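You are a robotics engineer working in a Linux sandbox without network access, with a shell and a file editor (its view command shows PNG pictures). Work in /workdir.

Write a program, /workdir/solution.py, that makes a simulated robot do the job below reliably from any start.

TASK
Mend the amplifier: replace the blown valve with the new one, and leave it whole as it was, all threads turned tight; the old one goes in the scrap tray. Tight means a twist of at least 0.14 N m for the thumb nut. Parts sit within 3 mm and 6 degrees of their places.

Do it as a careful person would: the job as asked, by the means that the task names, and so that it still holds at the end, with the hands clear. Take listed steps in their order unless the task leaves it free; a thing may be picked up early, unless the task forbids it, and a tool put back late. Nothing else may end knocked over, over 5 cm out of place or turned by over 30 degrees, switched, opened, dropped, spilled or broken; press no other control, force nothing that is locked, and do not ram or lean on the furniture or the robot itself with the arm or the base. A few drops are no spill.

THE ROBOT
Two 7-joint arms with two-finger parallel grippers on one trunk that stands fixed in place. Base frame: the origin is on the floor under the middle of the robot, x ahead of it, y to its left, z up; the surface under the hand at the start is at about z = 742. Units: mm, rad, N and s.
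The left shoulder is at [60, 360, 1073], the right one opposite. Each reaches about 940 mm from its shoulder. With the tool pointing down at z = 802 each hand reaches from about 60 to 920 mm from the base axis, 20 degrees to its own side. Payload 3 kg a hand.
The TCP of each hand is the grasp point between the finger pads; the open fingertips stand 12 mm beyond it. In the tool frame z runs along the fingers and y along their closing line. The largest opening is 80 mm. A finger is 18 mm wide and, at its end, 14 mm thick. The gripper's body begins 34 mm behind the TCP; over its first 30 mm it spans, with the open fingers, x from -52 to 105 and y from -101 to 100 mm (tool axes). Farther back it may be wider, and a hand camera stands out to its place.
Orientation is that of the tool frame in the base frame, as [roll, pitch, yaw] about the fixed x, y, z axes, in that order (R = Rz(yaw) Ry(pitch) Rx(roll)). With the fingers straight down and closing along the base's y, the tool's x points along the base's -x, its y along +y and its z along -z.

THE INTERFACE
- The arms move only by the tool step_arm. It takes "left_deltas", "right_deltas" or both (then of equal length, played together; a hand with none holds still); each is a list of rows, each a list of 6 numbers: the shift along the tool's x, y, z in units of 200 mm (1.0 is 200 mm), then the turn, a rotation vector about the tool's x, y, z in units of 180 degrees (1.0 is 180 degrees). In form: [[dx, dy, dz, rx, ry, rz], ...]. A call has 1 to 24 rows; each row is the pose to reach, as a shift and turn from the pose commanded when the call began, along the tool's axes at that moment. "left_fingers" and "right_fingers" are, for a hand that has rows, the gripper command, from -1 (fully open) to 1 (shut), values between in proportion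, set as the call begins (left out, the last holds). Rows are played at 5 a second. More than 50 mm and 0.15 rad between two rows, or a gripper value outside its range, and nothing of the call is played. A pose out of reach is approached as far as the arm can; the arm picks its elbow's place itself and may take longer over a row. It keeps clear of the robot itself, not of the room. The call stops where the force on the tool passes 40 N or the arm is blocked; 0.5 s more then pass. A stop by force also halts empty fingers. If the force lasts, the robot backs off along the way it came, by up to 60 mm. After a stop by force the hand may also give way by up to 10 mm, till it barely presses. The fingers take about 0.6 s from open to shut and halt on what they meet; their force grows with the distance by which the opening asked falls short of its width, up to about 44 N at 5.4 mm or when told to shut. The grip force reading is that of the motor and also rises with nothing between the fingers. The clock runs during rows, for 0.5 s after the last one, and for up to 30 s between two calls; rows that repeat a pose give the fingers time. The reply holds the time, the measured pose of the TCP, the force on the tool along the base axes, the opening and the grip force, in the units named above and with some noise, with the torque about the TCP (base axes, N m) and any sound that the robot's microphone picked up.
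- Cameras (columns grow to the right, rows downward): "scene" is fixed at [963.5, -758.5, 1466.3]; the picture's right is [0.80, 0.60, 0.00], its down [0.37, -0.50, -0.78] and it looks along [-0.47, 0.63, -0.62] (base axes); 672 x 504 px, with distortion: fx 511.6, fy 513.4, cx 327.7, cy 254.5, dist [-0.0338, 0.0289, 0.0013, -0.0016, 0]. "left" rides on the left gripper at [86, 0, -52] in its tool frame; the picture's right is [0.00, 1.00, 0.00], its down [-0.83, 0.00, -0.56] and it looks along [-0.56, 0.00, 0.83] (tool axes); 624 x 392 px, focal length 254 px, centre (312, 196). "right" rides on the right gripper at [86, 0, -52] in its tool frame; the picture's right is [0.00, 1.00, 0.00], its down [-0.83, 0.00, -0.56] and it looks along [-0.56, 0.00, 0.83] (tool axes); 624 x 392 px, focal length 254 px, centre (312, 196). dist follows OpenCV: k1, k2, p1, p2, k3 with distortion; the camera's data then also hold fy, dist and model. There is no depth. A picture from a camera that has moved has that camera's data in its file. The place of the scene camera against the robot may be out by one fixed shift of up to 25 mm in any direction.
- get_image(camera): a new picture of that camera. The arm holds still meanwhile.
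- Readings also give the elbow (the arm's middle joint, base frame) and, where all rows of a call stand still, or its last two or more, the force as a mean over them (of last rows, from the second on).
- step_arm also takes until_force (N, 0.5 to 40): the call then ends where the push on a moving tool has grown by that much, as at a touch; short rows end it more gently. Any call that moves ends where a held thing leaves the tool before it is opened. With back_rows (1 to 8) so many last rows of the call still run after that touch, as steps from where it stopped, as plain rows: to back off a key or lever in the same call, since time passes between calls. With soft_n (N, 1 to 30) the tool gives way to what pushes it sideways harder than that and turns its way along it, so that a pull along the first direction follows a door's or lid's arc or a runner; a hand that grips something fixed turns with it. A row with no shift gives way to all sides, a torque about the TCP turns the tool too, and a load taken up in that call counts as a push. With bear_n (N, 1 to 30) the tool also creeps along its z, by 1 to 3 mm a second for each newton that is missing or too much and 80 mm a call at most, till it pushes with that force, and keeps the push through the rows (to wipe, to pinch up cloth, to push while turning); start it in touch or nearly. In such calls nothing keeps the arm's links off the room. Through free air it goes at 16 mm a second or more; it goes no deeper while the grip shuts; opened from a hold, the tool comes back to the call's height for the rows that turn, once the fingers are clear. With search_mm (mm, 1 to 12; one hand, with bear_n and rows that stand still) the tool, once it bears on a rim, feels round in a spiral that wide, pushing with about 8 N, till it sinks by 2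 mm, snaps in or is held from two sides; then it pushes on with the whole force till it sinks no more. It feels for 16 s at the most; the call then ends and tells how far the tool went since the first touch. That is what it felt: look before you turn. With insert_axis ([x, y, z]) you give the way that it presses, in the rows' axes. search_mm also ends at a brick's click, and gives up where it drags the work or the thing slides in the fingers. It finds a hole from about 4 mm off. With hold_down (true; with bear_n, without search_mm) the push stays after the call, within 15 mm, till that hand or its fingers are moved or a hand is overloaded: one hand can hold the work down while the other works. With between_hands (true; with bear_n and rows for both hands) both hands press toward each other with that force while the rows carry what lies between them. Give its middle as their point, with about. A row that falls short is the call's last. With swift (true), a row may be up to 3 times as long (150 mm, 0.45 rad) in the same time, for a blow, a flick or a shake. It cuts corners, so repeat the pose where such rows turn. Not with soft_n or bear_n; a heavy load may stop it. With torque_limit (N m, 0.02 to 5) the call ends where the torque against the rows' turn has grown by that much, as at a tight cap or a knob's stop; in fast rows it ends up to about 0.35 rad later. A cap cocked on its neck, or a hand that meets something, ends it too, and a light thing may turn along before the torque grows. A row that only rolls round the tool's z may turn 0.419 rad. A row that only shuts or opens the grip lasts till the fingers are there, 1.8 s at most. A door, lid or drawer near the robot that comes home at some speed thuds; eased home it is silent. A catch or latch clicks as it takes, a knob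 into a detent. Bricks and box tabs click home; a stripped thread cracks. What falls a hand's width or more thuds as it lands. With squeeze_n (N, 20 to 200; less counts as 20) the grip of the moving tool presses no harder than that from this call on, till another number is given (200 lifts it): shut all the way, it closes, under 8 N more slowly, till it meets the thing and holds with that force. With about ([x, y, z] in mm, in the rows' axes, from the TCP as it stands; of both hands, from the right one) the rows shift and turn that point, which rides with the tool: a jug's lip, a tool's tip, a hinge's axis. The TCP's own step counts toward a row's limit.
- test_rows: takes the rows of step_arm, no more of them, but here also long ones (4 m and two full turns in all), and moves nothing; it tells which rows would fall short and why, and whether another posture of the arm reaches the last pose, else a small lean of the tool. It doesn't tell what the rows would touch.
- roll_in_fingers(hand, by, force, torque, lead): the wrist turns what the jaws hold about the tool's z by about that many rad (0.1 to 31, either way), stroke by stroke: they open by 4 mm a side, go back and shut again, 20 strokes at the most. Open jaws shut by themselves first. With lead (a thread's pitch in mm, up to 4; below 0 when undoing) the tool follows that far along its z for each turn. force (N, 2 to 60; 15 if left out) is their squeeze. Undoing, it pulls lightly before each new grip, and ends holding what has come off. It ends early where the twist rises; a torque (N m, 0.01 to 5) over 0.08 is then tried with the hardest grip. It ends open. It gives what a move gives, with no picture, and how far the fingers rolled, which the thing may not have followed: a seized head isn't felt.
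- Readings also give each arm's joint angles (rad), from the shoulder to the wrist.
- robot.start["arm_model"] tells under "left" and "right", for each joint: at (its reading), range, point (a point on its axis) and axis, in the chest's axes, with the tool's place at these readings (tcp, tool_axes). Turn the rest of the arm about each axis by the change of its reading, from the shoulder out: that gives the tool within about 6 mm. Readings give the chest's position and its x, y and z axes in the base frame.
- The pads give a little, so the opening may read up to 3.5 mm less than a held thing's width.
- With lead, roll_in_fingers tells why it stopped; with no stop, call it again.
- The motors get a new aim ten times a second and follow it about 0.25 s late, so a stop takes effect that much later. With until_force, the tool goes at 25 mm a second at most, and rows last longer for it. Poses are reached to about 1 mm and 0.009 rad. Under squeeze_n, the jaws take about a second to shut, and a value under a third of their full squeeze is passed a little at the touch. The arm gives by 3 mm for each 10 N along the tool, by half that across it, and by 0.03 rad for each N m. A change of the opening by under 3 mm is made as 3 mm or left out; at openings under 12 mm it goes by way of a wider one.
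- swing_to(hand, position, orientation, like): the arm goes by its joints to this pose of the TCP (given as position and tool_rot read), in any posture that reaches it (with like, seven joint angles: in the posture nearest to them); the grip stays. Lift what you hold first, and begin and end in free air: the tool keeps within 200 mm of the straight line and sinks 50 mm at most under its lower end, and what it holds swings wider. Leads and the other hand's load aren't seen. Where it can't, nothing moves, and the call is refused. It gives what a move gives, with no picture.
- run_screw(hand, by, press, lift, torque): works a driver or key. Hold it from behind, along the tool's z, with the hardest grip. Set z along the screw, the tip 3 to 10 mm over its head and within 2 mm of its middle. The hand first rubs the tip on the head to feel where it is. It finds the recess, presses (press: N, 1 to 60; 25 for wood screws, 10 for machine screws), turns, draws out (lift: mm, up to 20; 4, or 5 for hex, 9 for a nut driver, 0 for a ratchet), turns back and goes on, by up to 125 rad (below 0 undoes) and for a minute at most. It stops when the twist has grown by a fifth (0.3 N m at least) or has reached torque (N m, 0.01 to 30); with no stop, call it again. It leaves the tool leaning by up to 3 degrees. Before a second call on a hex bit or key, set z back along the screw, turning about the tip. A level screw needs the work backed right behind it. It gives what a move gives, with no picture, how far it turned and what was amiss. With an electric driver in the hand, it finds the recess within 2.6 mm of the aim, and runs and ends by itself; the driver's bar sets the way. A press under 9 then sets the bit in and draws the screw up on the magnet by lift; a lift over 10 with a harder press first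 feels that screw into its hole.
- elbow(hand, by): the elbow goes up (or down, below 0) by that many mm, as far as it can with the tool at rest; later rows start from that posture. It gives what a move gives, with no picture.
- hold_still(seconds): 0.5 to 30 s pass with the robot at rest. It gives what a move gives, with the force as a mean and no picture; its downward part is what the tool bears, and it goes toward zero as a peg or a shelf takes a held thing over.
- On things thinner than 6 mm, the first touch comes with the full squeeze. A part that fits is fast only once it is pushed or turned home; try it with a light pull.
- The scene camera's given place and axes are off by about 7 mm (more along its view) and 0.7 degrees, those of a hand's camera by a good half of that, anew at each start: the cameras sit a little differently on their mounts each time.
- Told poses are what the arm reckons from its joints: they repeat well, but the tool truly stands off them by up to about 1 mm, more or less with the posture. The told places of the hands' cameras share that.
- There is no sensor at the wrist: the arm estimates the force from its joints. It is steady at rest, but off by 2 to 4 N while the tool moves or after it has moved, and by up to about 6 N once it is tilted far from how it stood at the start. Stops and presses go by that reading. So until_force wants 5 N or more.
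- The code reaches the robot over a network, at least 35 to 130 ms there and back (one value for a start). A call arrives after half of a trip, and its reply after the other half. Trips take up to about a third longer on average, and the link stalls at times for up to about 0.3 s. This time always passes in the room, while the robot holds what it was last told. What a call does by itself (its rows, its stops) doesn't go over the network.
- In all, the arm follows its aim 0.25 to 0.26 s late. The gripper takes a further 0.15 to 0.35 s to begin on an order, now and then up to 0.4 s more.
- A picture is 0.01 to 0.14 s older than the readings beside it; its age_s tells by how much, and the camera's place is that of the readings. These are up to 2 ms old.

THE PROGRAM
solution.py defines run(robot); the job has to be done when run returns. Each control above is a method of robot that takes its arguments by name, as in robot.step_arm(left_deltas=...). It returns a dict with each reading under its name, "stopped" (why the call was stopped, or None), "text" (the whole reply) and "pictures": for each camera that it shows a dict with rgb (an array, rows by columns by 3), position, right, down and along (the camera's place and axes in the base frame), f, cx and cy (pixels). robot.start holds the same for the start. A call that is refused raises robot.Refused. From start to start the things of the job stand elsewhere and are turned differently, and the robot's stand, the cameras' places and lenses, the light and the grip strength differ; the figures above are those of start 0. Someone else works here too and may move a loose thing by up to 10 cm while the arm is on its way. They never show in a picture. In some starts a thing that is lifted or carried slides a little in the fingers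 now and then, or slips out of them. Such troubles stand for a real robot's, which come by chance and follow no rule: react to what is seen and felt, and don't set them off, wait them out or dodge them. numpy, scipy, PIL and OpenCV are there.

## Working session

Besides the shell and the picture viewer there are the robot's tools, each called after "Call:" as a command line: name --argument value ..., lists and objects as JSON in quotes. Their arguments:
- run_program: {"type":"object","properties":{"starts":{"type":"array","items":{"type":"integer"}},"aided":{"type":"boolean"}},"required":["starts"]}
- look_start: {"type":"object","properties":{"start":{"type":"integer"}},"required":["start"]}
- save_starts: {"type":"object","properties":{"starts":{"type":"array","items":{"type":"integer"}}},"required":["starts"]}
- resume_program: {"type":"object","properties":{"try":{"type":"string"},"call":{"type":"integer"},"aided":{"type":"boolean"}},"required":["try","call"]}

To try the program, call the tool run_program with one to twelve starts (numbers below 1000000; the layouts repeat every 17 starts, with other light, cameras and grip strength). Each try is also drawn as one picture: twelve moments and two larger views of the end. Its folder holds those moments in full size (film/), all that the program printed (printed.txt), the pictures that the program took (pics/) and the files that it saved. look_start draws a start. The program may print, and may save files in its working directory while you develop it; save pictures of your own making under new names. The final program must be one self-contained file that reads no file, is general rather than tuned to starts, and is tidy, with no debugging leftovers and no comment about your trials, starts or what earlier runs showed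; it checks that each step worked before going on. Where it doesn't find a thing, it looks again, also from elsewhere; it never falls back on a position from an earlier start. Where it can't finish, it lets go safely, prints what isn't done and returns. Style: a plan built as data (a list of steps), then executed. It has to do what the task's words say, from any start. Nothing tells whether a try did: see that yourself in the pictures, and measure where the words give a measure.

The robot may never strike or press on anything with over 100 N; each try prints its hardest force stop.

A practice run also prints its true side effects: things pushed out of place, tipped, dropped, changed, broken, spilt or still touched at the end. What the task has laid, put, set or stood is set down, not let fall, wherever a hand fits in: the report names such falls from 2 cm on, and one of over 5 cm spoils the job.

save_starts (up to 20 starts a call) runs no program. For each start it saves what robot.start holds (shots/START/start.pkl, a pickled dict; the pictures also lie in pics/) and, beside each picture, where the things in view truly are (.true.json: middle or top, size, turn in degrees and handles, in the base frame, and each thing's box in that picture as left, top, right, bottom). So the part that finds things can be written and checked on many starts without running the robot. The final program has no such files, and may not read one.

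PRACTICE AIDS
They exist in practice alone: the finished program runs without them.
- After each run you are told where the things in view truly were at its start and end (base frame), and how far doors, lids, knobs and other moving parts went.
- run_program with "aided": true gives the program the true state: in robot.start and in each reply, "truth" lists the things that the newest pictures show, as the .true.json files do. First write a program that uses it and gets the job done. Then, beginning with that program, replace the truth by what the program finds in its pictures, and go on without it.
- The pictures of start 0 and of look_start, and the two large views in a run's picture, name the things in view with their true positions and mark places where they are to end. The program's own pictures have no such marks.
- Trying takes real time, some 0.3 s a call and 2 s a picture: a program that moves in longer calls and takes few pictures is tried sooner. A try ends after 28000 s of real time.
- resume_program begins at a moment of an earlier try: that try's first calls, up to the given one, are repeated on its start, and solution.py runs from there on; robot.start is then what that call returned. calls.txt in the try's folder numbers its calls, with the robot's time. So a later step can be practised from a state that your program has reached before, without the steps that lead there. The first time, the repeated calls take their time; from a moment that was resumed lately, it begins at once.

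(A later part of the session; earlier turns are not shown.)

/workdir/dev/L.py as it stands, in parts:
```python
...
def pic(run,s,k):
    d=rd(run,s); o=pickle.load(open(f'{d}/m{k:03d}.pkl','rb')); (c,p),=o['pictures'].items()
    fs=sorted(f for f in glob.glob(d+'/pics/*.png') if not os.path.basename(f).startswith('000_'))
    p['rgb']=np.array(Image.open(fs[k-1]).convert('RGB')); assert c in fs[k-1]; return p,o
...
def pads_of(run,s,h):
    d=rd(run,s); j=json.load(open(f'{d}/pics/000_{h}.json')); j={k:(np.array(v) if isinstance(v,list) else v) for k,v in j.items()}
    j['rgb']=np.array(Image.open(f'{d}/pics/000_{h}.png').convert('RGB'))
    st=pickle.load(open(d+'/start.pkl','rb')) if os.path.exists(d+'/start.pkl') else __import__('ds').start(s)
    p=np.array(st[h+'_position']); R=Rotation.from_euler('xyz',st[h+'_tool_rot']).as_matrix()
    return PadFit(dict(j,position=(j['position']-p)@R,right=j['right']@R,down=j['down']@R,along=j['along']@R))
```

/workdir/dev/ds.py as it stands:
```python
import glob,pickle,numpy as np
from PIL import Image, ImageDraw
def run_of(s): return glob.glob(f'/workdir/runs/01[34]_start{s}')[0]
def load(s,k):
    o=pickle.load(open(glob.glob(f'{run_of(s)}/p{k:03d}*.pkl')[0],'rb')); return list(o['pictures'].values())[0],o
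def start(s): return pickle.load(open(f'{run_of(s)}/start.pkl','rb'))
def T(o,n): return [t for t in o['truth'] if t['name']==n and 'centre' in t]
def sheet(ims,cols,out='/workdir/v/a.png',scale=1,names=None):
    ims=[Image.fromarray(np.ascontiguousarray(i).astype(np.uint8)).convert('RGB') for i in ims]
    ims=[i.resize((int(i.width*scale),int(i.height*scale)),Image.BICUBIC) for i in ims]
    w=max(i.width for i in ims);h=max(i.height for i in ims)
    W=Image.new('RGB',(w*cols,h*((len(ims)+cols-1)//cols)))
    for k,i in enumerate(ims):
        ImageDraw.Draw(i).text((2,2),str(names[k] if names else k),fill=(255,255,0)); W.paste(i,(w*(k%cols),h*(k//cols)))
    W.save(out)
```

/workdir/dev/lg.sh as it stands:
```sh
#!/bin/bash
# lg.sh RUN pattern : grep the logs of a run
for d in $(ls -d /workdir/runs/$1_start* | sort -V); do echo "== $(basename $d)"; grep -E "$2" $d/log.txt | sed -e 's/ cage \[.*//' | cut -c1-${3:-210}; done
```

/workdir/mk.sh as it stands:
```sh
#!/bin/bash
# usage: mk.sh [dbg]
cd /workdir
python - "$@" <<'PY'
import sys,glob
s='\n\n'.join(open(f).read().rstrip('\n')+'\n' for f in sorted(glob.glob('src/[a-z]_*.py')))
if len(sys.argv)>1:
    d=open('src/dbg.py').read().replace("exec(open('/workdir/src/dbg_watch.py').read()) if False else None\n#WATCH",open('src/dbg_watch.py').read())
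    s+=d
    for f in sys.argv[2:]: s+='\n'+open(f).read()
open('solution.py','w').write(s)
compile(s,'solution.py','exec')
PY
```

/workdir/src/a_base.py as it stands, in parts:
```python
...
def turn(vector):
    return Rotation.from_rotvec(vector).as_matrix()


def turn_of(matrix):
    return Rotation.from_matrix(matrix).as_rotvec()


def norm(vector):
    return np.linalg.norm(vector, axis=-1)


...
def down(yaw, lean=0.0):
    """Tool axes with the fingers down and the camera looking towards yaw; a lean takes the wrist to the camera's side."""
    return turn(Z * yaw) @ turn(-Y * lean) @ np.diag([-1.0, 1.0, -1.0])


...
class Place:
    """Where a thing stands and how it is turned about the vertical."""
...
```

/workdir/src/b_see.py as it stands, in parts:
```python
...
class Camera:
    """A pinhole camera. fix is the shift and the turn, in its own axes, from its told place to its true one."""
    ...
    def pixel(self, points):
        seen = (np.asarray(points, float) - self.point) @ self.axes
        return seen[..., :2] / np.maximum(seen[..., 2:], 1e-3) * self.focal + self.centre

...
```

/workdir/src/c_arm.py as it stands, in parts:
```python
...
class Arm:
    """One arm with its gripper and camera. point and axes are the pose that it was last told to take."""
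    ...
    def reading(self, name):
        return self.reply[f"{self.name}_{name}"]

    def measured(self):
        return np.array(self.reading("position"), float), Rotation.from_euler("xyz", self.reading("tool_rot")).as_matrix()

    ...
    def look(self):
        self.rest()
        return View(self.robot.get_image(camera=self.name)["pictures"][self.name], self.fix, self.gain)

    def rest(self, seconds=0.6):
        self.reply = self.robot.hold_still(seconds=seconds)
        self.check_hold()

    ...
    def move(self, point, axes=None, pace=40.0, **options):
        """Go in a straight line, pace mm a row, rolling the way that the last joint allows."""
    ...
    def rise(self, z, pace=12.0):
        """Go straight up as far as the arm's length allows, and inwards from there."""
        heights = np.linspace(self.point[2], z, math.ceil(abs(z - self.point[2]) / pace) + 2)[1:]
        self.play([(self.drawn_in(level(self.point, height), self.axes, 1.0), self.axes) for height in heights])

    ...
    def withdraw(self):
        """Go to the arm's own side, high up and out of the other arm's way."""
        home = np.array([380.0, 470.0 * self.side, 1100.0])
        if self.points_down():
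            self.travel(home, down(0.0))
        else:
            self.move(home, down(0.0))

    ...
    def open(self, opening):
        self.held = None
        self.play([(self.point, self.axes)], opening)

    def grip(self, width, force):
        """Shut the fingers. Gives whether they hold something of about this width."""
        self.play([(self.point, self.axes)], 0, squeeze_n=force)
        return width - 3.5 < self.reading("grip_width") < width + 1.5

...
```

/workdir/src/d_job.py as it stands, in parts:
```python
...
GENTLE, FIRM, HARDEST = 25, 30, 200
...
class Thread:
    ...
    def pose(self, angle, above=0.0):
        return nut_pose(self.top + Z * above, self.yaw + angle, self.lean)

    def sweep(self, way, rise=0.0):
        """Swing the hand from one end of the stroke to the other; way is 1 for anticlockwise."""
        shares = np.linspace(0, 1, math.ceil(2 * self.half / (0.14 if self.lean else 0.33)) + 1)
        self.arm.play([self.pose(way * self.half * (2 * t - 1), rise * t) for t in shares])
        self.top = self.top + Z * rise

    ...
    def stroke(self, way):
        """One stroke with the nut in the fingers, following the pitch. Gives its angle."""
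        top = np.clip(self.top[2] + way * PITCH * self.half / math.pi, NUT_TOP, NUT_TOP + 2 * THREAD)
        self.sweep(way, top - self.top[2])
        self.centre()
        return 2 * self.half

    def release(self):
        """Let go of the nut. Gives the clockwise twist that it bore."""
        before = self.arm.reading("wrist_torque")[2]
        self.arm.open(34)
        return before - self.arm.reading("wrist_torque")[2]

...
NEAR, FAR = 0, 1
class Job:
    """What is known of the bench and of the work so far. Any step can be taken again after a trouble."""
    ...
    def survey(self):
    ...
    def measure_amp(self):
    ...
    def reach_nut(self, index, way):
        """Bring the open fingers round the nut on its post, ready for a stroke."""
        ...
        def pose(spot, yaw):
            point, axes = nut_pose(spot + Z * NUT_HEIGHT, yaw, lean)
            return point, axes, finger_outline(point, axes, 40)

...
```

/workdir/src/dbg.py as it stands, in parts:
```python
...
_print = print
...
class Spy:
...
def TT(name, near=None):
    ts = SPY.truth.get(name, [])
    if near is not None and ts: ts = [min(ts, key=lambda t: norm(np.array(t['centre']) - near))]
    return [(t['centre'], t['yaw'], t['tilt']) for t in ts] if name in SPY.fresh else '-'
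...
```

View /workdir/v/a.png

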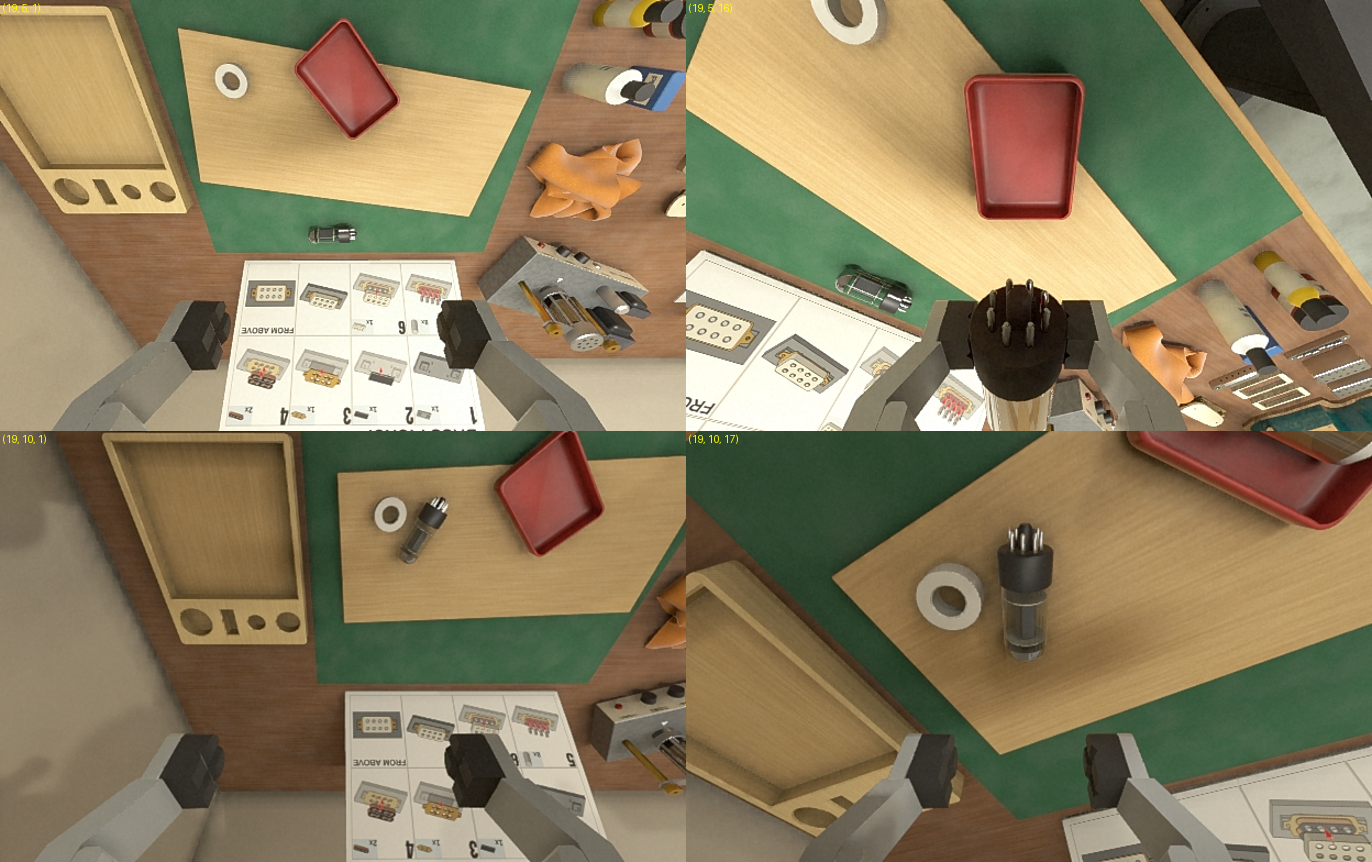

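```bash
cd /workdir && sed -n '/^Trouble while I tried to put the cage/,/^10 start/p' runs/019_start9/log.txt | sed -e 's/ nuts \[.*//' | cut -c1-170 | grep -v feel; dev/lg.sh 019 'height_over' ; cd dev; python L.py 2 1.0 19:9:27 19:9:26 19:9:9 19:3:22
```

```text
Trouble while I tried to put the cage back: the cage's strap does not go over the posts.
9 put the cage back (call 686, pic 42, t 1002.1)
    [690 p43] follow: <[ 791.  -101.9    0. ] -79.5> truth [([776.0, -52.0, 817.0], -79.0, 0)] cage [([792.0, -103.0, 963.0], -170.0, 0)]
    [709 p43] lower: 0.1 r [ 791.7 -101.7  893.1] d[-0.2 -0.6  0. ] F[0.1, -1.2, 0.7] w45.6/26.8
    [722 p44] lower: 9.4 r [792.1 -99.2 902.4] d[ 0.1 -0.4  0. ] F[0.2, -1.0, -0.2] w45.6/26.5
    [733 p45] lower: -0.1 r [ 792.2 -102.7  892.9] d[-0.5  0.2  0. ] F[-0.6, 0.5, 0.4] w45.6/26.8
    [746 p46] lower: 8.6 r [ 792.1 -102.2  901.6] d[ 0.1 -0.7  0. ] F[-1.1, -1.2, -0.2] w45.6/27.1
    [759 p47] lower: 8.5 r [ 792.2 -102.3  901.5] d[ 0.2 -0.4  0. ] F[0.2, -1.2, 1.2] w45.6/26.9
    [770 p48] lower: 0.1 r [ 790.8 -101.6  893.1] d[ 0.5 -0.4  0. ] F[-0.7, -2.1, 0.4] w45.6/26.8
    [772 p49] height_over: 904.6 truth [([791.0, -102.0, 856.0], -79.0, 0)]
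10 start the near thumb nut (call 774, pic 49, t 1108.7)
== 019_start0
    [424 p23] height_over: 904.8 truth [([797.0, 122.0, 856.0], -59.0, 0)]
== 019_start3
    [460 p26] height_over: 910.7 truth [([779.0, 95.0, 864.0], -116.0, 0)]
    [468 p27] height_over: 911.1 truth [([778.0, 93.0, 864.0], -116.0, 0)]
    [481 p28] height_over: 912.3 truth [([780.0, 97.0, 865.0], -116.0, 0)]
    [494 p29] height_over: 911.6 truth [([779.0, 95.0, 865.0], -114.0, 0)]
    [504 p30] height_over: 910.0 truth [([780.0, 96.0, 863.0], -117.0, 2)]
    [517 p31] height_over: 911.9 truth [([780.0, 95.0, 865.0], -116.0, 1)]
    [528 p32] height_over: 903.1 truth [([778.0, 95.0, 856.0], -116.0, 0)]
== 019_start5
== 019_start8
    [594 p34] height_over: 904.0 truth [([809.0, 130.0, 856.0], -63.0, 0)]
== 019_start9
    [772 p49] height_over: 904.6 truth [([791.0, -102.0, 856.0], -79.0, 0)]
== 019_start10
== 019_start12
    [475 p25] height_over: 904.0 truth [([725.0, -55.0, 856.0], -87.0, 0)]
== 019_start13
    [479 p25] height_over: 904.3 truth [([741.0, -116.0, 856.0], -130.0, 0)]
== 019_start14
== 019_start15
== 019_start16
    [461 p23] height_over: 911.7 truth [([859.0, 277.0, 864.0], -44.0, 2)]
    [469 p24] height_over: 913.4 truth [([860.0, 275.0, 866.0], -44.0, 0)]
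    [475 p25] height_over: 904.2 truth [([857.0, 278.0, 856.0], -44.0, 0)]
== 019_start19
    [386 p23] height_over: 912.0 truth [([731.0, -13.0, 864.0], -125.0, 0)]
    [392 p24] height_over: 904.3 truth [([730.0, -14.0, 856.0], -125.0, 0)]
```

View /workdir/v/a.png

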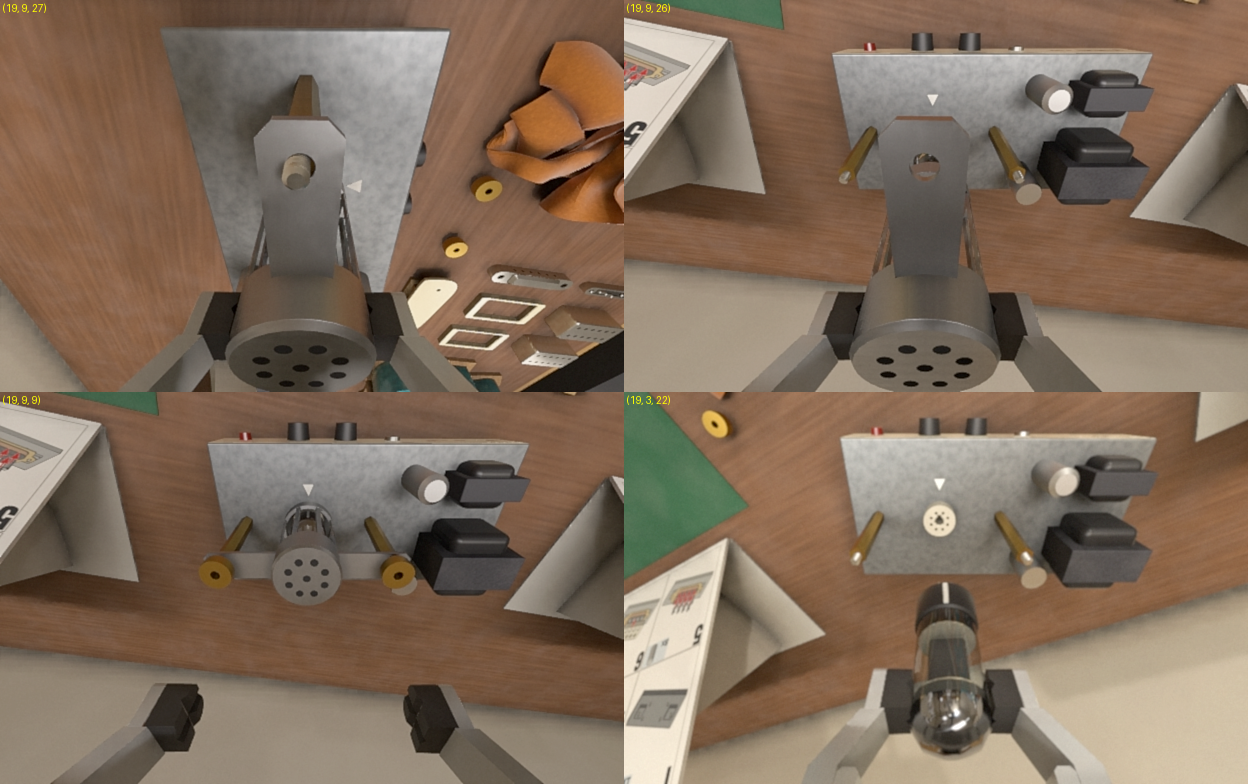

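```bash
cd /workdir
cat > dev/x2.py <<'E'
def run(robot):
    global SPY
    SPY = Spy(robot)
    L, R = Arm(SPY, 'left'), Arm(SPY, 'right')
    _print(robot.start['arm_model']['left']['range'])
    L.move(np.array([500., 250, 1100]), down(0.0))
    R.move(np.array([400., -330, 1100]), down(0.0))
    R.move(np.array([414., -130, 1120]), np.array([X, -Z, Y]).T @ turn(Z * 0) if False else np.array([-X, Z, Y]).T)
    R.look()
    for yaw in (0.8, 1.57, -0.8, -1.57, -2.4):
        L.move(L.point, down(yaw)); L.rest(); _print(yaw, L.measured()[0]); R.look()
    L.move(L.point, down(0.0)); R.withdraw()
    for p, a in (([600, 300, 800], down(0, 0.8)), ([600, 300, 800], down(0, -0.8)), ([950, 0, 760], down(0, 0.3)), ([500, 300, 800], down(2.6, -0.8))):
        rows = [np.r_[(np.array(p) - L.point) @ L.axes / 200, turn_of(L.axes.T @ a) / math.pi].tolist()]
        o = robot.test_rows(left_deltas=rows); _print({k: v for k, v in o.items() if k in ('text', 'stopped')}, list(o))
E
./mk.sh dbg dev/x2.py
```

```text
(no output)
```

Call:
run_program --starts '[3]' --aided true

```text
start 3: the program ran to its end; ended at 33 s after 31 calls; force stops 0; side effects: none; picture: runs/020_start3/film.png
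truly, at the start (base frame, mm): valve amplifier middle [793.0, 145.0, 817.0], turned -116.0 degrees; valve cage middle [777.0, 95.0, 856.0], turned -116.0 degrees; new valve middle [416.0, -618.0, 762.0], turned -40.0 degrees; thumb nut middle [804.0, 151.0, 893.0], turned -116.0 degrees; thumb nut middle [751.0, 39.0, 893.0], turned -116.0 degrees; blown valve middle [777.0, 95.0, 842.0], turned -116.0 degrees; scrap tray top [461.0, -254.0, 754.0], turned -2.0 degrees; scrap tray middle [461.0, -254.0, 762.0], turned -2.0 degrees; leaflet middle [799.0, -380.0, 873.0], turned -90.0 degrees; plywood job board middle [422.0, -378.0, 754.0], turned -90.0 degrees; finger guard middle [566.0, 228.0, 755.0], turned -90.0 degrees; guard rest middle [567.0, 230.0, 747.0], turned -90.0 degrees; polish bottle middle [370.0, -80.0, 792.0], turned -90.0 degrees; pickup ring middle [447.0, 221.0, 744.0], turned -90.0 degrees; pickup ring middle [447.0, 297.0, 744.0], turned -90.0 degrees; tailpiece middle [457.0, 155.0, 747.0], turned -90.0 degrees
truly, at the end (base frame, mm): valve amplifier middle [793.0, 145.0, 817.0], turned -116.0 degrees; valve cage middle [777.0, 95.0, 856.0], turned -116.0 degrees; new valve middle [416.0, -618.0, 762.0], turned -40.0 degrees; thumb nut middle [804.0, 151.0, 893.0], turned -116.0 degrees; thumb nut middle [751.0, 39.0, 893.0], turned -116.0 degrees; blown valve middle [777.0, 95.0, 842.0], turned -116.0 degrees; scrap tray top [461.0, -254.0, 754.0], turned -2.0 degrees; finger guard middle [566.0, 228.0, 755.0], turned -90.0 degrees; pickup ring middle [447.0, 221.0, 744.0], turned -90.0 degrees; guard rest middle [567.0, 230.0, 747.0], turned -90.0 degrees; pickup ring middle [447.0, 297.0, 744.0], turned -90.0 degrees; plywood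 job board middle [422.0, -378.0, 754.0], turned -90.0 degrees; tailpiece middle [457.0, 155.0, 747.0], turned -90.0 degrees; scrap tray middle [461.0, -254.0, 762.0], turned -2.0 degrees; orange duster middle [520.0, -18.0, 762.0], its own corners [[569.0, 14.0, 741.0], [595.0, -58.0, 743.0], [475.0, 12.0, 771.0], [455.0, 55.0, 741.0]], 20% lying open; pick tin middle [378.0, -5.0, 770.0], turned -90.0 degrees
[[-2.86234, 2.86234], [-1.72788, 1.72788], [-2.86234, 2.86234], [0.10472, 3.03687], [-2.86234, 2.86234], [-0.57596, 3.12414], [-3.64774, 2.07694]]
0.8 [ 500.   250.4 1099.9]
1.57 [ 499.8  249.9 1099.6]
-0.8 [ 499.5  249.7 1099.6]
-1.57 [ 499.6  249.8 1099.4]
-2.4 [ 499.6  249.9 1100.1]
{'stopped': None, 'text': 'every row is in reach'} ['stopped', 'text', 'every row is in reach', 'truth', 'pictures']
{'stopped': None, 'text': 'every row is in reach'} ['stopped', 'text', 'every row is in reach', 'truth', 'pictures']
{'stopped': None, 'text': 'left hand would fall short: row 1 (row 1: the arm is stretched; short by 136.0 mm and 0.07 rad; no clear posture reaches the last pose from here)'} ['stopped', 'text', 'left hand would fall short', 'truth', 'pictures']
{'stopped': None, 'text': 'every row is in reach'} ['stopped', 'text', 'every row is in reach', 'truth', 'pictures']
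```

```bash
cd /workdir/dev && cat > t2.py <<'E'
from L import *
ims=[]
for k,yaw in zip(range(1,7),(0,.8,1.57,-.8,-1.57,-2.4)):
    p,o=pic(20,3,k); cam=Camera(p,pads_of(20,3,'right').fix)
    P=np.array([500,250,1100.]); A=down(yaw)
    u,v=cam.pixel(P+Z*60).astype(int); r=110; S=3
    im=np.ascontiguousarray(cv2.resize(p['rgb'][max(v-r,0):v+r,u-r:u+r],None,fx=S,fy=S,interpolation=cv2.INTER_CUBIC))
    o0=np.array([u-r,max(v-r,0)])
    c=[[-52,-101],[105,-101],[105,101],[-52,101]]
    for z in (-34,-64):
        q=((cam.pixel(P+np.array([[x,y,z] for x,y in c])@A.T)-o0+.5)*S).astype(np.int32); cv2.polylines(im,[q],True,(255,0,0),1)
    c=[[-32,-101],[32,-101],[32,101],[-32,101]]
    q=((cam.pixel(P+np.array([[x,y,-34] for x,y in c])@A.T)-o0+.5)*S).astype(np.int32); cv2.polylines(im,[q],True,(0,255,0),1)
    ims.append(im)
sheet(ims,3,scale=.8)
E
python t2.py
```

```text
(no output)
```

View /workdir/v/a.png

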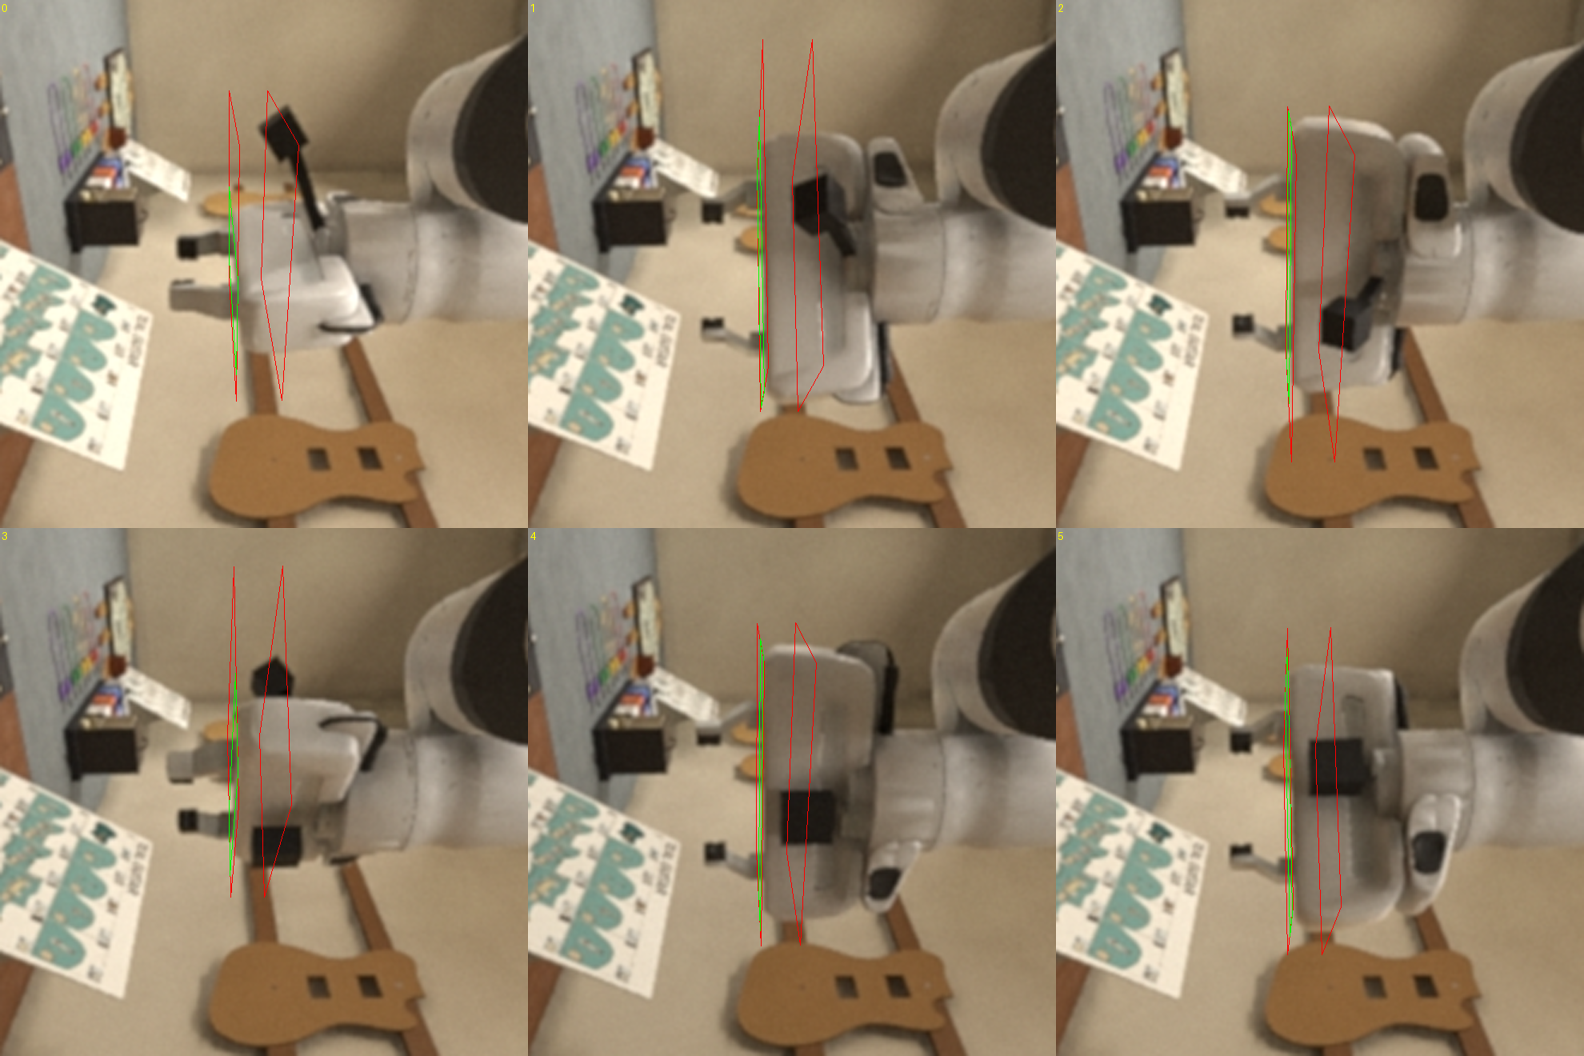

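```bash
cd /workdir/dev && cat > t3.py <<'E'
from L import *
BOX=[(-52,0,140,70,795.5),(-150,24,32,30,862),(-157,-42,25,19,845),(-100,-41,12,12,858),(-95,42,11,11,845),(12,-77,9,7,778),(-28,-77,9,7,778)]
if len(sys.argv)>1: BOX=eval(sys.argv[1])
ims=[]
for run,s,k in [(19,9,26),(19,9,7),(19,9,8),(19,15,21),(19,0,3),(19,8,4)]:
    p,o=pic(run,s,k); h=list(o['pictures'])[0]; cam=Camera(p,pads_of(run,s,h).fix)
    t=T(o,'valve amplifier')[0]; yaw=math.radians(t['yaw'])
    c={9:(791.5,-102),15:(732,199),0:(798,124),8:(810,131)}[s]
    amp=Place([*c,0],yaw)
    u,v=cam.pixel(amp([-120,0,830])).astype(int); r=int(130*254/norm(amp([-120,0,830])-cam.point)); S=300/r
    big=np.pad(p['rgb'],((400,400),(400,400),(0,0)))
    im=np.ascontiguousarray(cv2.resize((255*(big[v-r+400:v+r+400,u-r+400:u+r+400]/255.)**.7).astype(np.uint8),None,fx=S,fy=S,interpolation=cv2.INTER_CUBIC)); o0=np.array([u-r,v-r])
    for x,y,a,b,top in BOX:
        for z,col in ((top,(255,0,0)),(795.5 if top>796 else 740,(0,255,0))):
            q=((cam.pixel(amp(np.array([[x+i*a,y+j*b,z] for i,j in((-1,-1),(1,-1),(1,1),(-1,1))])))-o0+.5)*S).astype(np.int32); cv2.polylines(im,[q],True,col,1)
    ims.append(im)
sheet(ims,3,scale=.85)
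E
python t3.py
```

```text
(no output)
```

View /workdir/v/a.png

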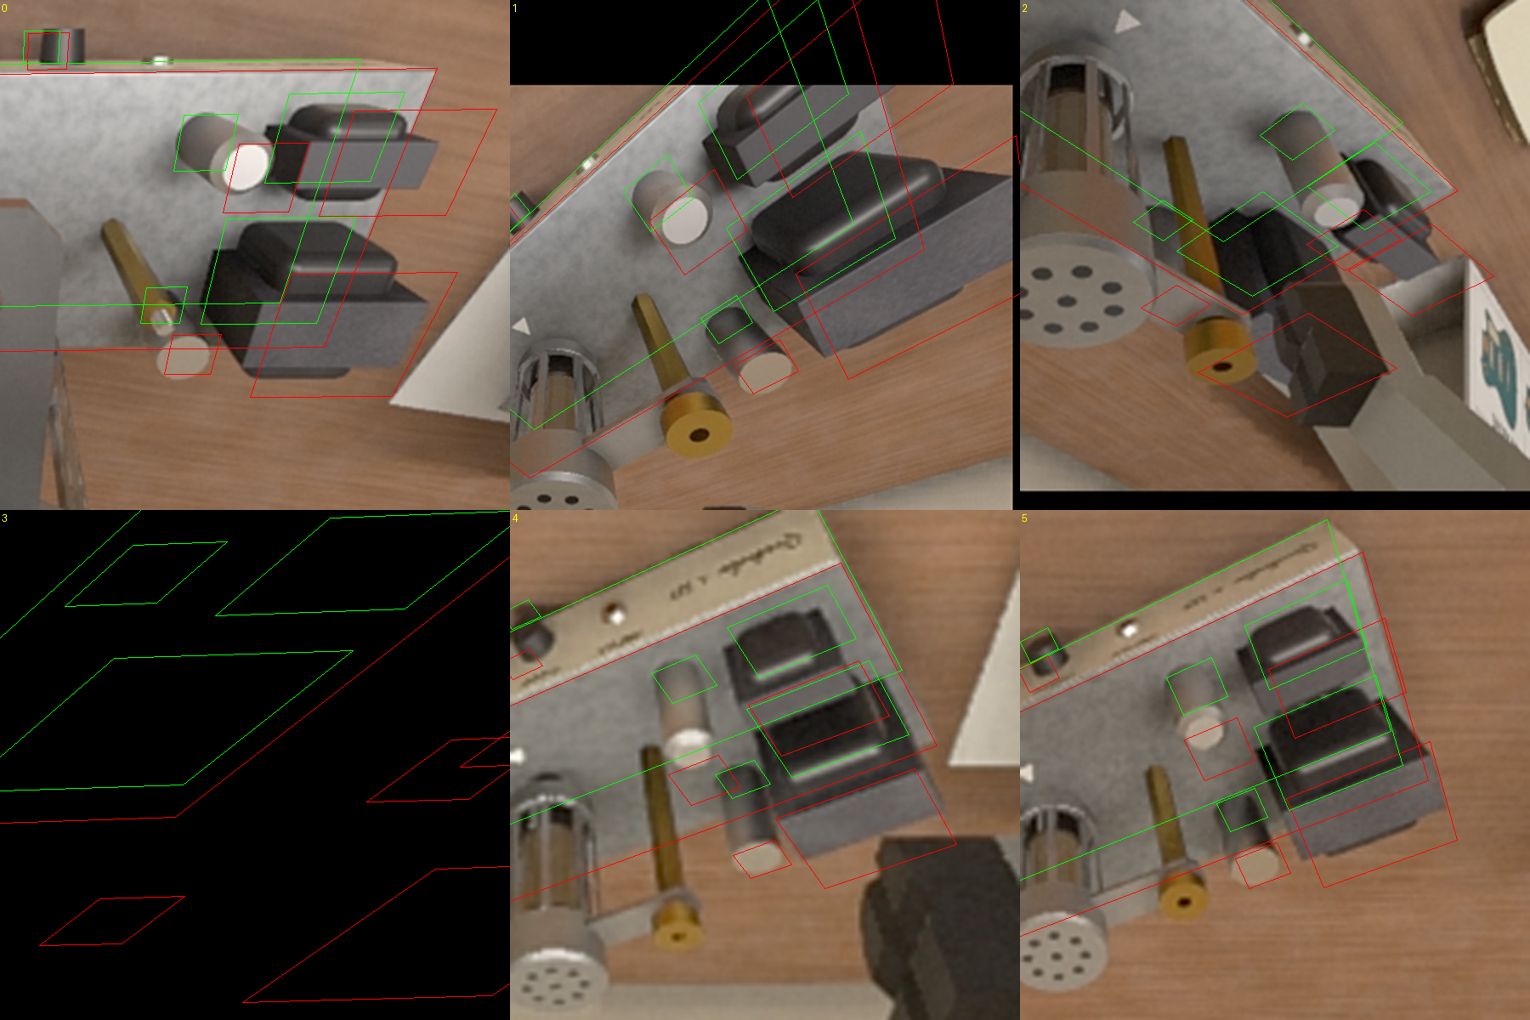

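```bash
cd /workdir && dev/lg.sh 019 'stripe_in|__init__: <stripe sc (0\.[5-9]|1)' 170 | cut -c1-170 | grep -v '^$' | tail -60; for d in runs/019_start*; do echo -n "$(basename $d): "; grep -E "release" $d/log.txt | awk '{printf "%s ", $4}'; echo; done; for s in 0 3 8 9 12 13 16 19; do grep -E "follow" runs/019_start$s/log.txt | tail -1 | sed -e 's/.*truth//' | cut -c1-250; done
```

```text
    [384 p20] __init__: <stripe sc 0.86 roll 0.0 ang -12 aside -0.4 along -2.1 outl 0.97> truth [([796.0, 122.0, 842.0], -59.0, 1)]
== 019_start3
    [349 p20] __init__: <stripe sc 0.76 roll 0.0 ang 39 aside 1.1 along -0.7 outl 1.59> truth [([501.0, -2.0, 1030.0], -1.0, 90)]
    [349 p20] stripe_in: <stripe sc 0.76 roll -43.1 ang 39 aside 1.1 along -0.7 outl 1.59>
    [391 p21] __init__: <stripe sc 1.24 roll 0.0 ang -3 aside 0.9 along -1.3 outl 1.46> truth [([500.0, -2.0, 1030.0], -2.0, 89)]
    [391 p21] stripe_in: <stripe sc 1.24 roll -0.6 ang -3 aside 0.9 along -1.3 outl 1.46>
    [398 p22] __init__: <stripe sc 1.41 roll 0.0 ang 2 aside -1.7 along 0.8 outl 0.55> truth [([779.0, 94.0, 972.0], -113.0, 1)]
    [398 p22] stripe_in: <stripe sc 1.41 roll -5.4 ang 2 aside -1.7 along 0.8 outl 0.55>
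    [418 p23] __init__: <stripe sc 1.27 roll 0.0 ang -4 aside 0.4 along 0.8 outl 0.65> truth [([778.0, 93.0, 842.0], -119.0, 2)]
== 019_start5
== 019_start8
    [419 p24] __init__: <stripe sc 0.52 roll 0.0 ang 41 aside -4.4 along -6.9 outl 1.94> truth [([503.0, 0.0, 1027.0], 2.0, 87)]
    [419 p24] stripe_in: <stripe sc 0.52 roll -159.7 ang 41 aside -4.4 along -6.9 outl 1.94>
    [481 p28] __init__: <stripe sc 0.91 roll 0.0 ang 6 aside -0.5 along 0.7 outl 2.04> truth [([501.0, 2.0, 1030.0], -7.0, 89)]
    [481 p28] stripe_in: <stripe sc 0.91 roll -64.8 ang 6 aside -0.5 along 0.7 outl 2.04>
    [523 p29] __init__: <stripe sc 1.34 roll 0.0 ang -3 aside 0.2 along -1.6 outl 2.04> truth [([501.0, 1.0, 1029.0], 0.0, 90)]
    [523 p29] stripe_in: <stripe sc 1.34 roll 1.1 ang -3 aside 0.2 along -1.6 outl 2.04>
    [530 p30] __init__: <stripe sc 1.16 roll 0.0 ang -2 aside 0.2 along 1.0 outl 0.88> truth [([810.0, 130.0, 974.0], -63.0, 0)]
    [530 p30] stripe_in: <stripe sc 1.16 roll -0.1 ang -2 aside 0.2 along 1.0 outl 0.88>
    [550 p31] __init__: <stripe sc 0.94 roll 0.0 ang -2 aside -0.0 along 0.9 outl 0.90> truth [([809.0, 129.0, 842.0], -63.0, 0)]
== 019_start9
    [394 p19] stripe_in: <stripe sc 0.47 roll -80.7 ang -42 aside -1.8 along -5.9 outl 1.66>
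    [443 p21] __init__: <stripe sc 0.99 roll 0.0 ang -5 aside -0.9 along -1.2 outl 1.79> truth [([501.0, -1.0, 1029.0], 180.0, 90)]
    [443 p21] stripe_in: <stripe sc 0.99 roll -115.5 ang -5 aside -0.9 along -1.2 outl 1.79>
    [478 p22] __init__: <stripe sc 0.82 roll 0.0 ang -3 aside 0.7 along -2.4 outl 0.71> truth [([501.0, 0.0, 1030.0], 0.0, 90)]
    [478 p22] stripe_in: <stripe sc 0.82 roll 5.7 ang -3 aside 0.7 along -2.4 outl 0.71>
    [485 p23] __init__: <stripe sc 1.38 roll 0.0 ang 0 aside -0.3 along -2.3 outl 1.37> truth [([790.0, -103.0, 972.0], -82.0, 0)]
    [485 p23] stripe_in: <stripe sc 1.38 roll 2.2 ang 0 aside -0.3 along -2.3 outl 1.37>
    [499 p24] __init__: <stripe sc 1.14 roll 0.0 ang -1 aside 0.1 along -0.8 outl 0.99> truth [([792.0, -102.0, 842.0], -80.0, 1)]
== 019_start10
== 019_start12
    [378 p19] __init__: <stripe sc 0.95 roll 0.0 ang -42 aside -0.9 along 0.2 outl 1.80> truth [([500.0, -1.0, 1029.0], 179.0, 91)]
    [378 p19] stripe_in: <stripe sc 0.95 roll -75.2 ang -42 aside -0.9 along 0.2 outl 1.80>
    [411 p20] __init__: <stripe sc 0.90 roll 0.0 ang 0 aside -1.4 along 1.4 outl 0.75> truth [([500.0, -1.0, 1030.0], 2.0, 91)]
    [411 p20] stripe_in: <stripe sc 0.90 roll -1.1 ang 0 aside -1.4 along 1.4 outl 0.75>
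    [418 p21] __init__: <stripe sc 1.32 roll 0.0 ang -3 aside 0.3 along -1.1 outl 1.17> truth [([726.0, -55.0, 973.0], -88.0, 0)]
    [418 p21] stripe_in: <stripe sc 1.32 roll 1.3 ang -3 aside 0.3 along -1.1 outl 1.17>
    [435 p22] __init__: <stripe sc 1.13 roll 0.0 ang -4 aside 0.3 along -1.0 outl 1.10> truth [([726.0, -55.0, 842.0], -87.0, 0)]
== 019_start13
    [380 p19] __init__: <stripe sc 0.63 roll 0.0 ang 47 aside -1.2 along 1.7 outl 2.22> truth [([501.0, -4.0, 1030.0], -1.0, 89)]
    [380 p19] stripe_in: <stripe sc 0.63 roll -166.1 ang 47 aside -1.2 along 1.7 outl 2.22>
    [410 p20] __init__: <stripe sc 0.91 roll 0.0 ang -5 aside 0.1 along 3.4 outl 1.01> truth [([500.0, -4.0, 1031.0], 0.0, 90)]
    [410 p20] stripe_in: <stripe sc 0.91 roll 4.2 ang -5 aside 0.1 along 3.4 outl 1.01>
    [417 p21] __init__: <stripe sc 1.26 roll 0.0 ang -4 aside 0.7 along 3.2 outl 1.00> truth [([741.0, -117.0, 976.0], -132.0, 0)]
    [417 p21] stripe_in: <stripe sc 1.26 roll 1.8 ang -4 aside 0.7 along 3.2 outl 1.00>
    [437 p22] __init__: <stripe sc 1.08 roll 0.0 ang -3 aside -0.3 along 0.1 outl 1.29> truth [([741.0, -116.0, 842.0], -130.0, 0)]
== 019_start14
== 019_start15
== 019_start16
    [393 p18] __init__: <stripe sc 0.84 roll 0.0 ang -16 aside 1.5 along -3.1 outl 1.85> truth [([499.0, 0.0, 1030.0], 179.0, 90)]
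    [393 p18] stripe_in: <stripe sc 0.84 roll 14.7 ang -16 aside 1.5 along -3.1 outl 1.85>
    [402 p19] __init__: <stripe sc 0.90 roll 0.0 ang -15 aside 0.2 along -2.6 outl 1.52> truth [([846.0, 279.0, 971.0], -59.0, 1)]
    [402 p19] stripe_in: <stripe sc 0.90 roll 14.5 ang -15 aside 0.2 along -2.6 outl 1.52>
    [419 p20] __init__: <stripe sc 0.77 roll 0.0 ang -14 aside -0.1 along 0.9 outl 1.61> truth [([857.0, 277.0, 842.0], -44.0, 0)]
== 019_start19
    [321 p18] __init__: <stripe sc 0.63 roll 0.0 ang -17 aside 0.5 along -2.8 outl 2.30> truth [([500.0, -1.0, 1029.0], -180.0, 90)]
    [321 p18] stripe_in: <stripe sc 0.63 roll 15.5 ang -17 aside 0.5 along -2.8 outl 2.30>
    [329 p19] __init__: <stripe sc 1.25 roll 0.0 ang -16 aside -0.6 along -1.1 outl 1.23> truth [([731.0, -13.0, 971.0], -140.0, 1)]
    [329 p19] stripe_in: <stripe sc 1.25 roll 15.3 ang -16 aside -0.6 along -1.1 outl 1.23>
    [344 p20] __init__: <stripe sc 1.06 roll 0.0 ang -18 aside 0.3 along 0.9 outl 1.08> truth [([731.0, -14.0, 842.0], -124.0, 1)]
019_start0: 0.03 -0.03 0.38 0.33 0.28 0.28 -0.01 0.06 0.09 -0.01 0.19 
019_start10: 
019_start12: -0.08 0.14 -0.02 0.04 -0.02 0.16 0.03 0.09 0.01 0.45 0.18 0.33 0.26 
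019_start13: -0.01 0.29 0.39 0.22 0.29 0.01 0.40 0.36 0.30 0.26 
019_start14: 
019_start15: 
019_start16: 0.00 -0.01 0.23 0.31 0.23 0.13 -0.01 -0.01 0.02 0.03 0.20 0.21 
019_start19: -0.08 0.01 0.17 0.10 -0.09 -0.02 0.14 0.28 0.15 0.14 
019_start3: -0.04 0.30 0.33 0.39 0.27 -0.01 0.26 0.37 0.33 0.29 
019_start5: 
019_start8: 0.06 -0.01 0.27 0.38 0.34 0.33 0.03 -0.08 0.01 -0.04 0.00 0.02 0.00 0.03 0.03 0.01 0.05 0.10 0.02 0.11 
019_start9: 0.06 0.24 0.28 0.65 0.40 -0.23 0.30 0.29 0.38 0.30 
 [([764.0, 164.0, 817.0], -59.0, 0)] cage [([796.0, 122.0, 856.0], -59.0, 0)] nuts [([765.0, 176.0, 893.0], -52.0, 0), ([828.0, 69.0, 899.0], -108.0, 0)] new [([796.0, 122.0, 842.0], -59.0, 0)]
 [([793.0, 144.0, 817.0], -116.0, 0)] cage [([778.0, 95.0, 856.0], -116.0, 0)] nuts [([804.0, 150.0, 899.0], 126.0, 0), ([750.0, 39.0, 893.0], -97.0, 0)] new [([778.0, 94.0, 842.0], -119.0, 2)]
 [([779.0, 172.0, 817.0], -63.0, 0)] cage [([809.0, 130.0, 856.0], -64.0, 0)] nuts [([781.0, 185.0, 893.0], -50.0, 0), ([837.0, 74.0, 899.0], -107.0, 0)] new [([809.0, 129.0, 842.0], -63.0, 0)]
 [([774.0, -53.0, 817.0], -80.0, 0)] cage [([789.0, -103.0, 856.0], -80.0, 0)] nuts [([780.0, -42.0, 899.0], 129.0, 0), ([801.0, -164.0, 893.0], -56.0, 0)] new [([790.0, -103.0, 842.0], -80.0, 1)]
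 [([715.0, -4.0, 817.0], -88.0, 0)] cage [([724.0, -55.0, 856.0], -88.0, 0)] nuts [([721.0, 6.0, 899.0], 171.0, 0), ([726.0, -118.0, 893.0], -71.0, 0)] new [([724.0, -56.0, 842.0], -88.0, 0)]
 [([769.0, -72.0, 817.0], -130.0, 0)] cage [([741.0, -116.0, 856.0], -130.0, 0)] nuts [([781.0, -69.0, 899.0], 92.0, 0), ([701.0, -163.0, 893.0], -127.0, 0)] new [([741.0, -116.0, 842.0], -130.0, 0)]
 [([815.0, 308.0, 817.0], -44.0, 0)] cage [([857.0, 277.0, 856.0], -44.0, 0)] nuts [([812.0, 320.0, 893.0], -1.0, 0), ([901.0, 234.0, 899.0], -158.0, 0)] new [([857.0, 277.0, 842.0], -44.0, 0)]
 [([753.0, 33.0, 817.0], -125.0, 0)] cage [([730.0, -14.0, 856.0], -125.0, 0)] nuts [([765.0, 37.0, 899.0], 167.0, 0), ([694.0, -64.0, 893.0], -74.0, 0)] new [([730.0, -14.0, 842.0], -125.0, 1)]
```

```bash
cd /workdir && cat > dev/x3.py <<'E'
def run(robot):
    global SPY
    SPY = Spy(robot)
    job = Job(SPY); job.survey(); job.measure_amp(); arm = job.arm
    def yaw(tag):
        SPY.get_image(camera=arm.name); t = TT('thumb nut', job.amp(job.posts[NEAR] + Z * 900)); _print(tag, t[0][1], end=' | ')
    def strokes(th, way, n, tag):
        arm.move(*th.pose(-way * th.half), 10.0)
        for _ in range(n):
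            th.grip(HARDEST); ff = arm.reading('finger_force'); th.stroke(way); tw = th.release(); yaw(f'{tag} tw {tw:.2f} ff {ff}'); th.sweep(-way)
        _print()
    th = job.reach_nut(NEAR, 1); yaw('orig')
    for lean, half in ((24, 35), (16, 45), (8, 60)):
        th.lean, th.half = 0.0, math.radians(40); strokes(th, 1, 1, 'undo')
        arm.move(*th.pose(0.0), 10.0)
        if lean == 24:
            o = SPY.roll_in_fingers(hand=arm.name, by=2.0, torque=0.14, force=25, lead=1.0); _print([l[:150] for l in o['text'].split('\n') if 'roll' in l or 'twist' in l])
            arm.reply = o; arm.point, arm.axes = arm.measured(); yaw('builtin'); arm.open(34)
        th.lean, th.half = math.radians(lean), math.radians(half); strokes(th, -1, 4, f'lean{lean}')
        th.lean, th.half = 0.0, math.radians(40); strokes(th, -1, 2, 'vert')
    arm.rise(1000)
E
./mk.sh dbg dev/x3.py
```

```text
(no output)
```

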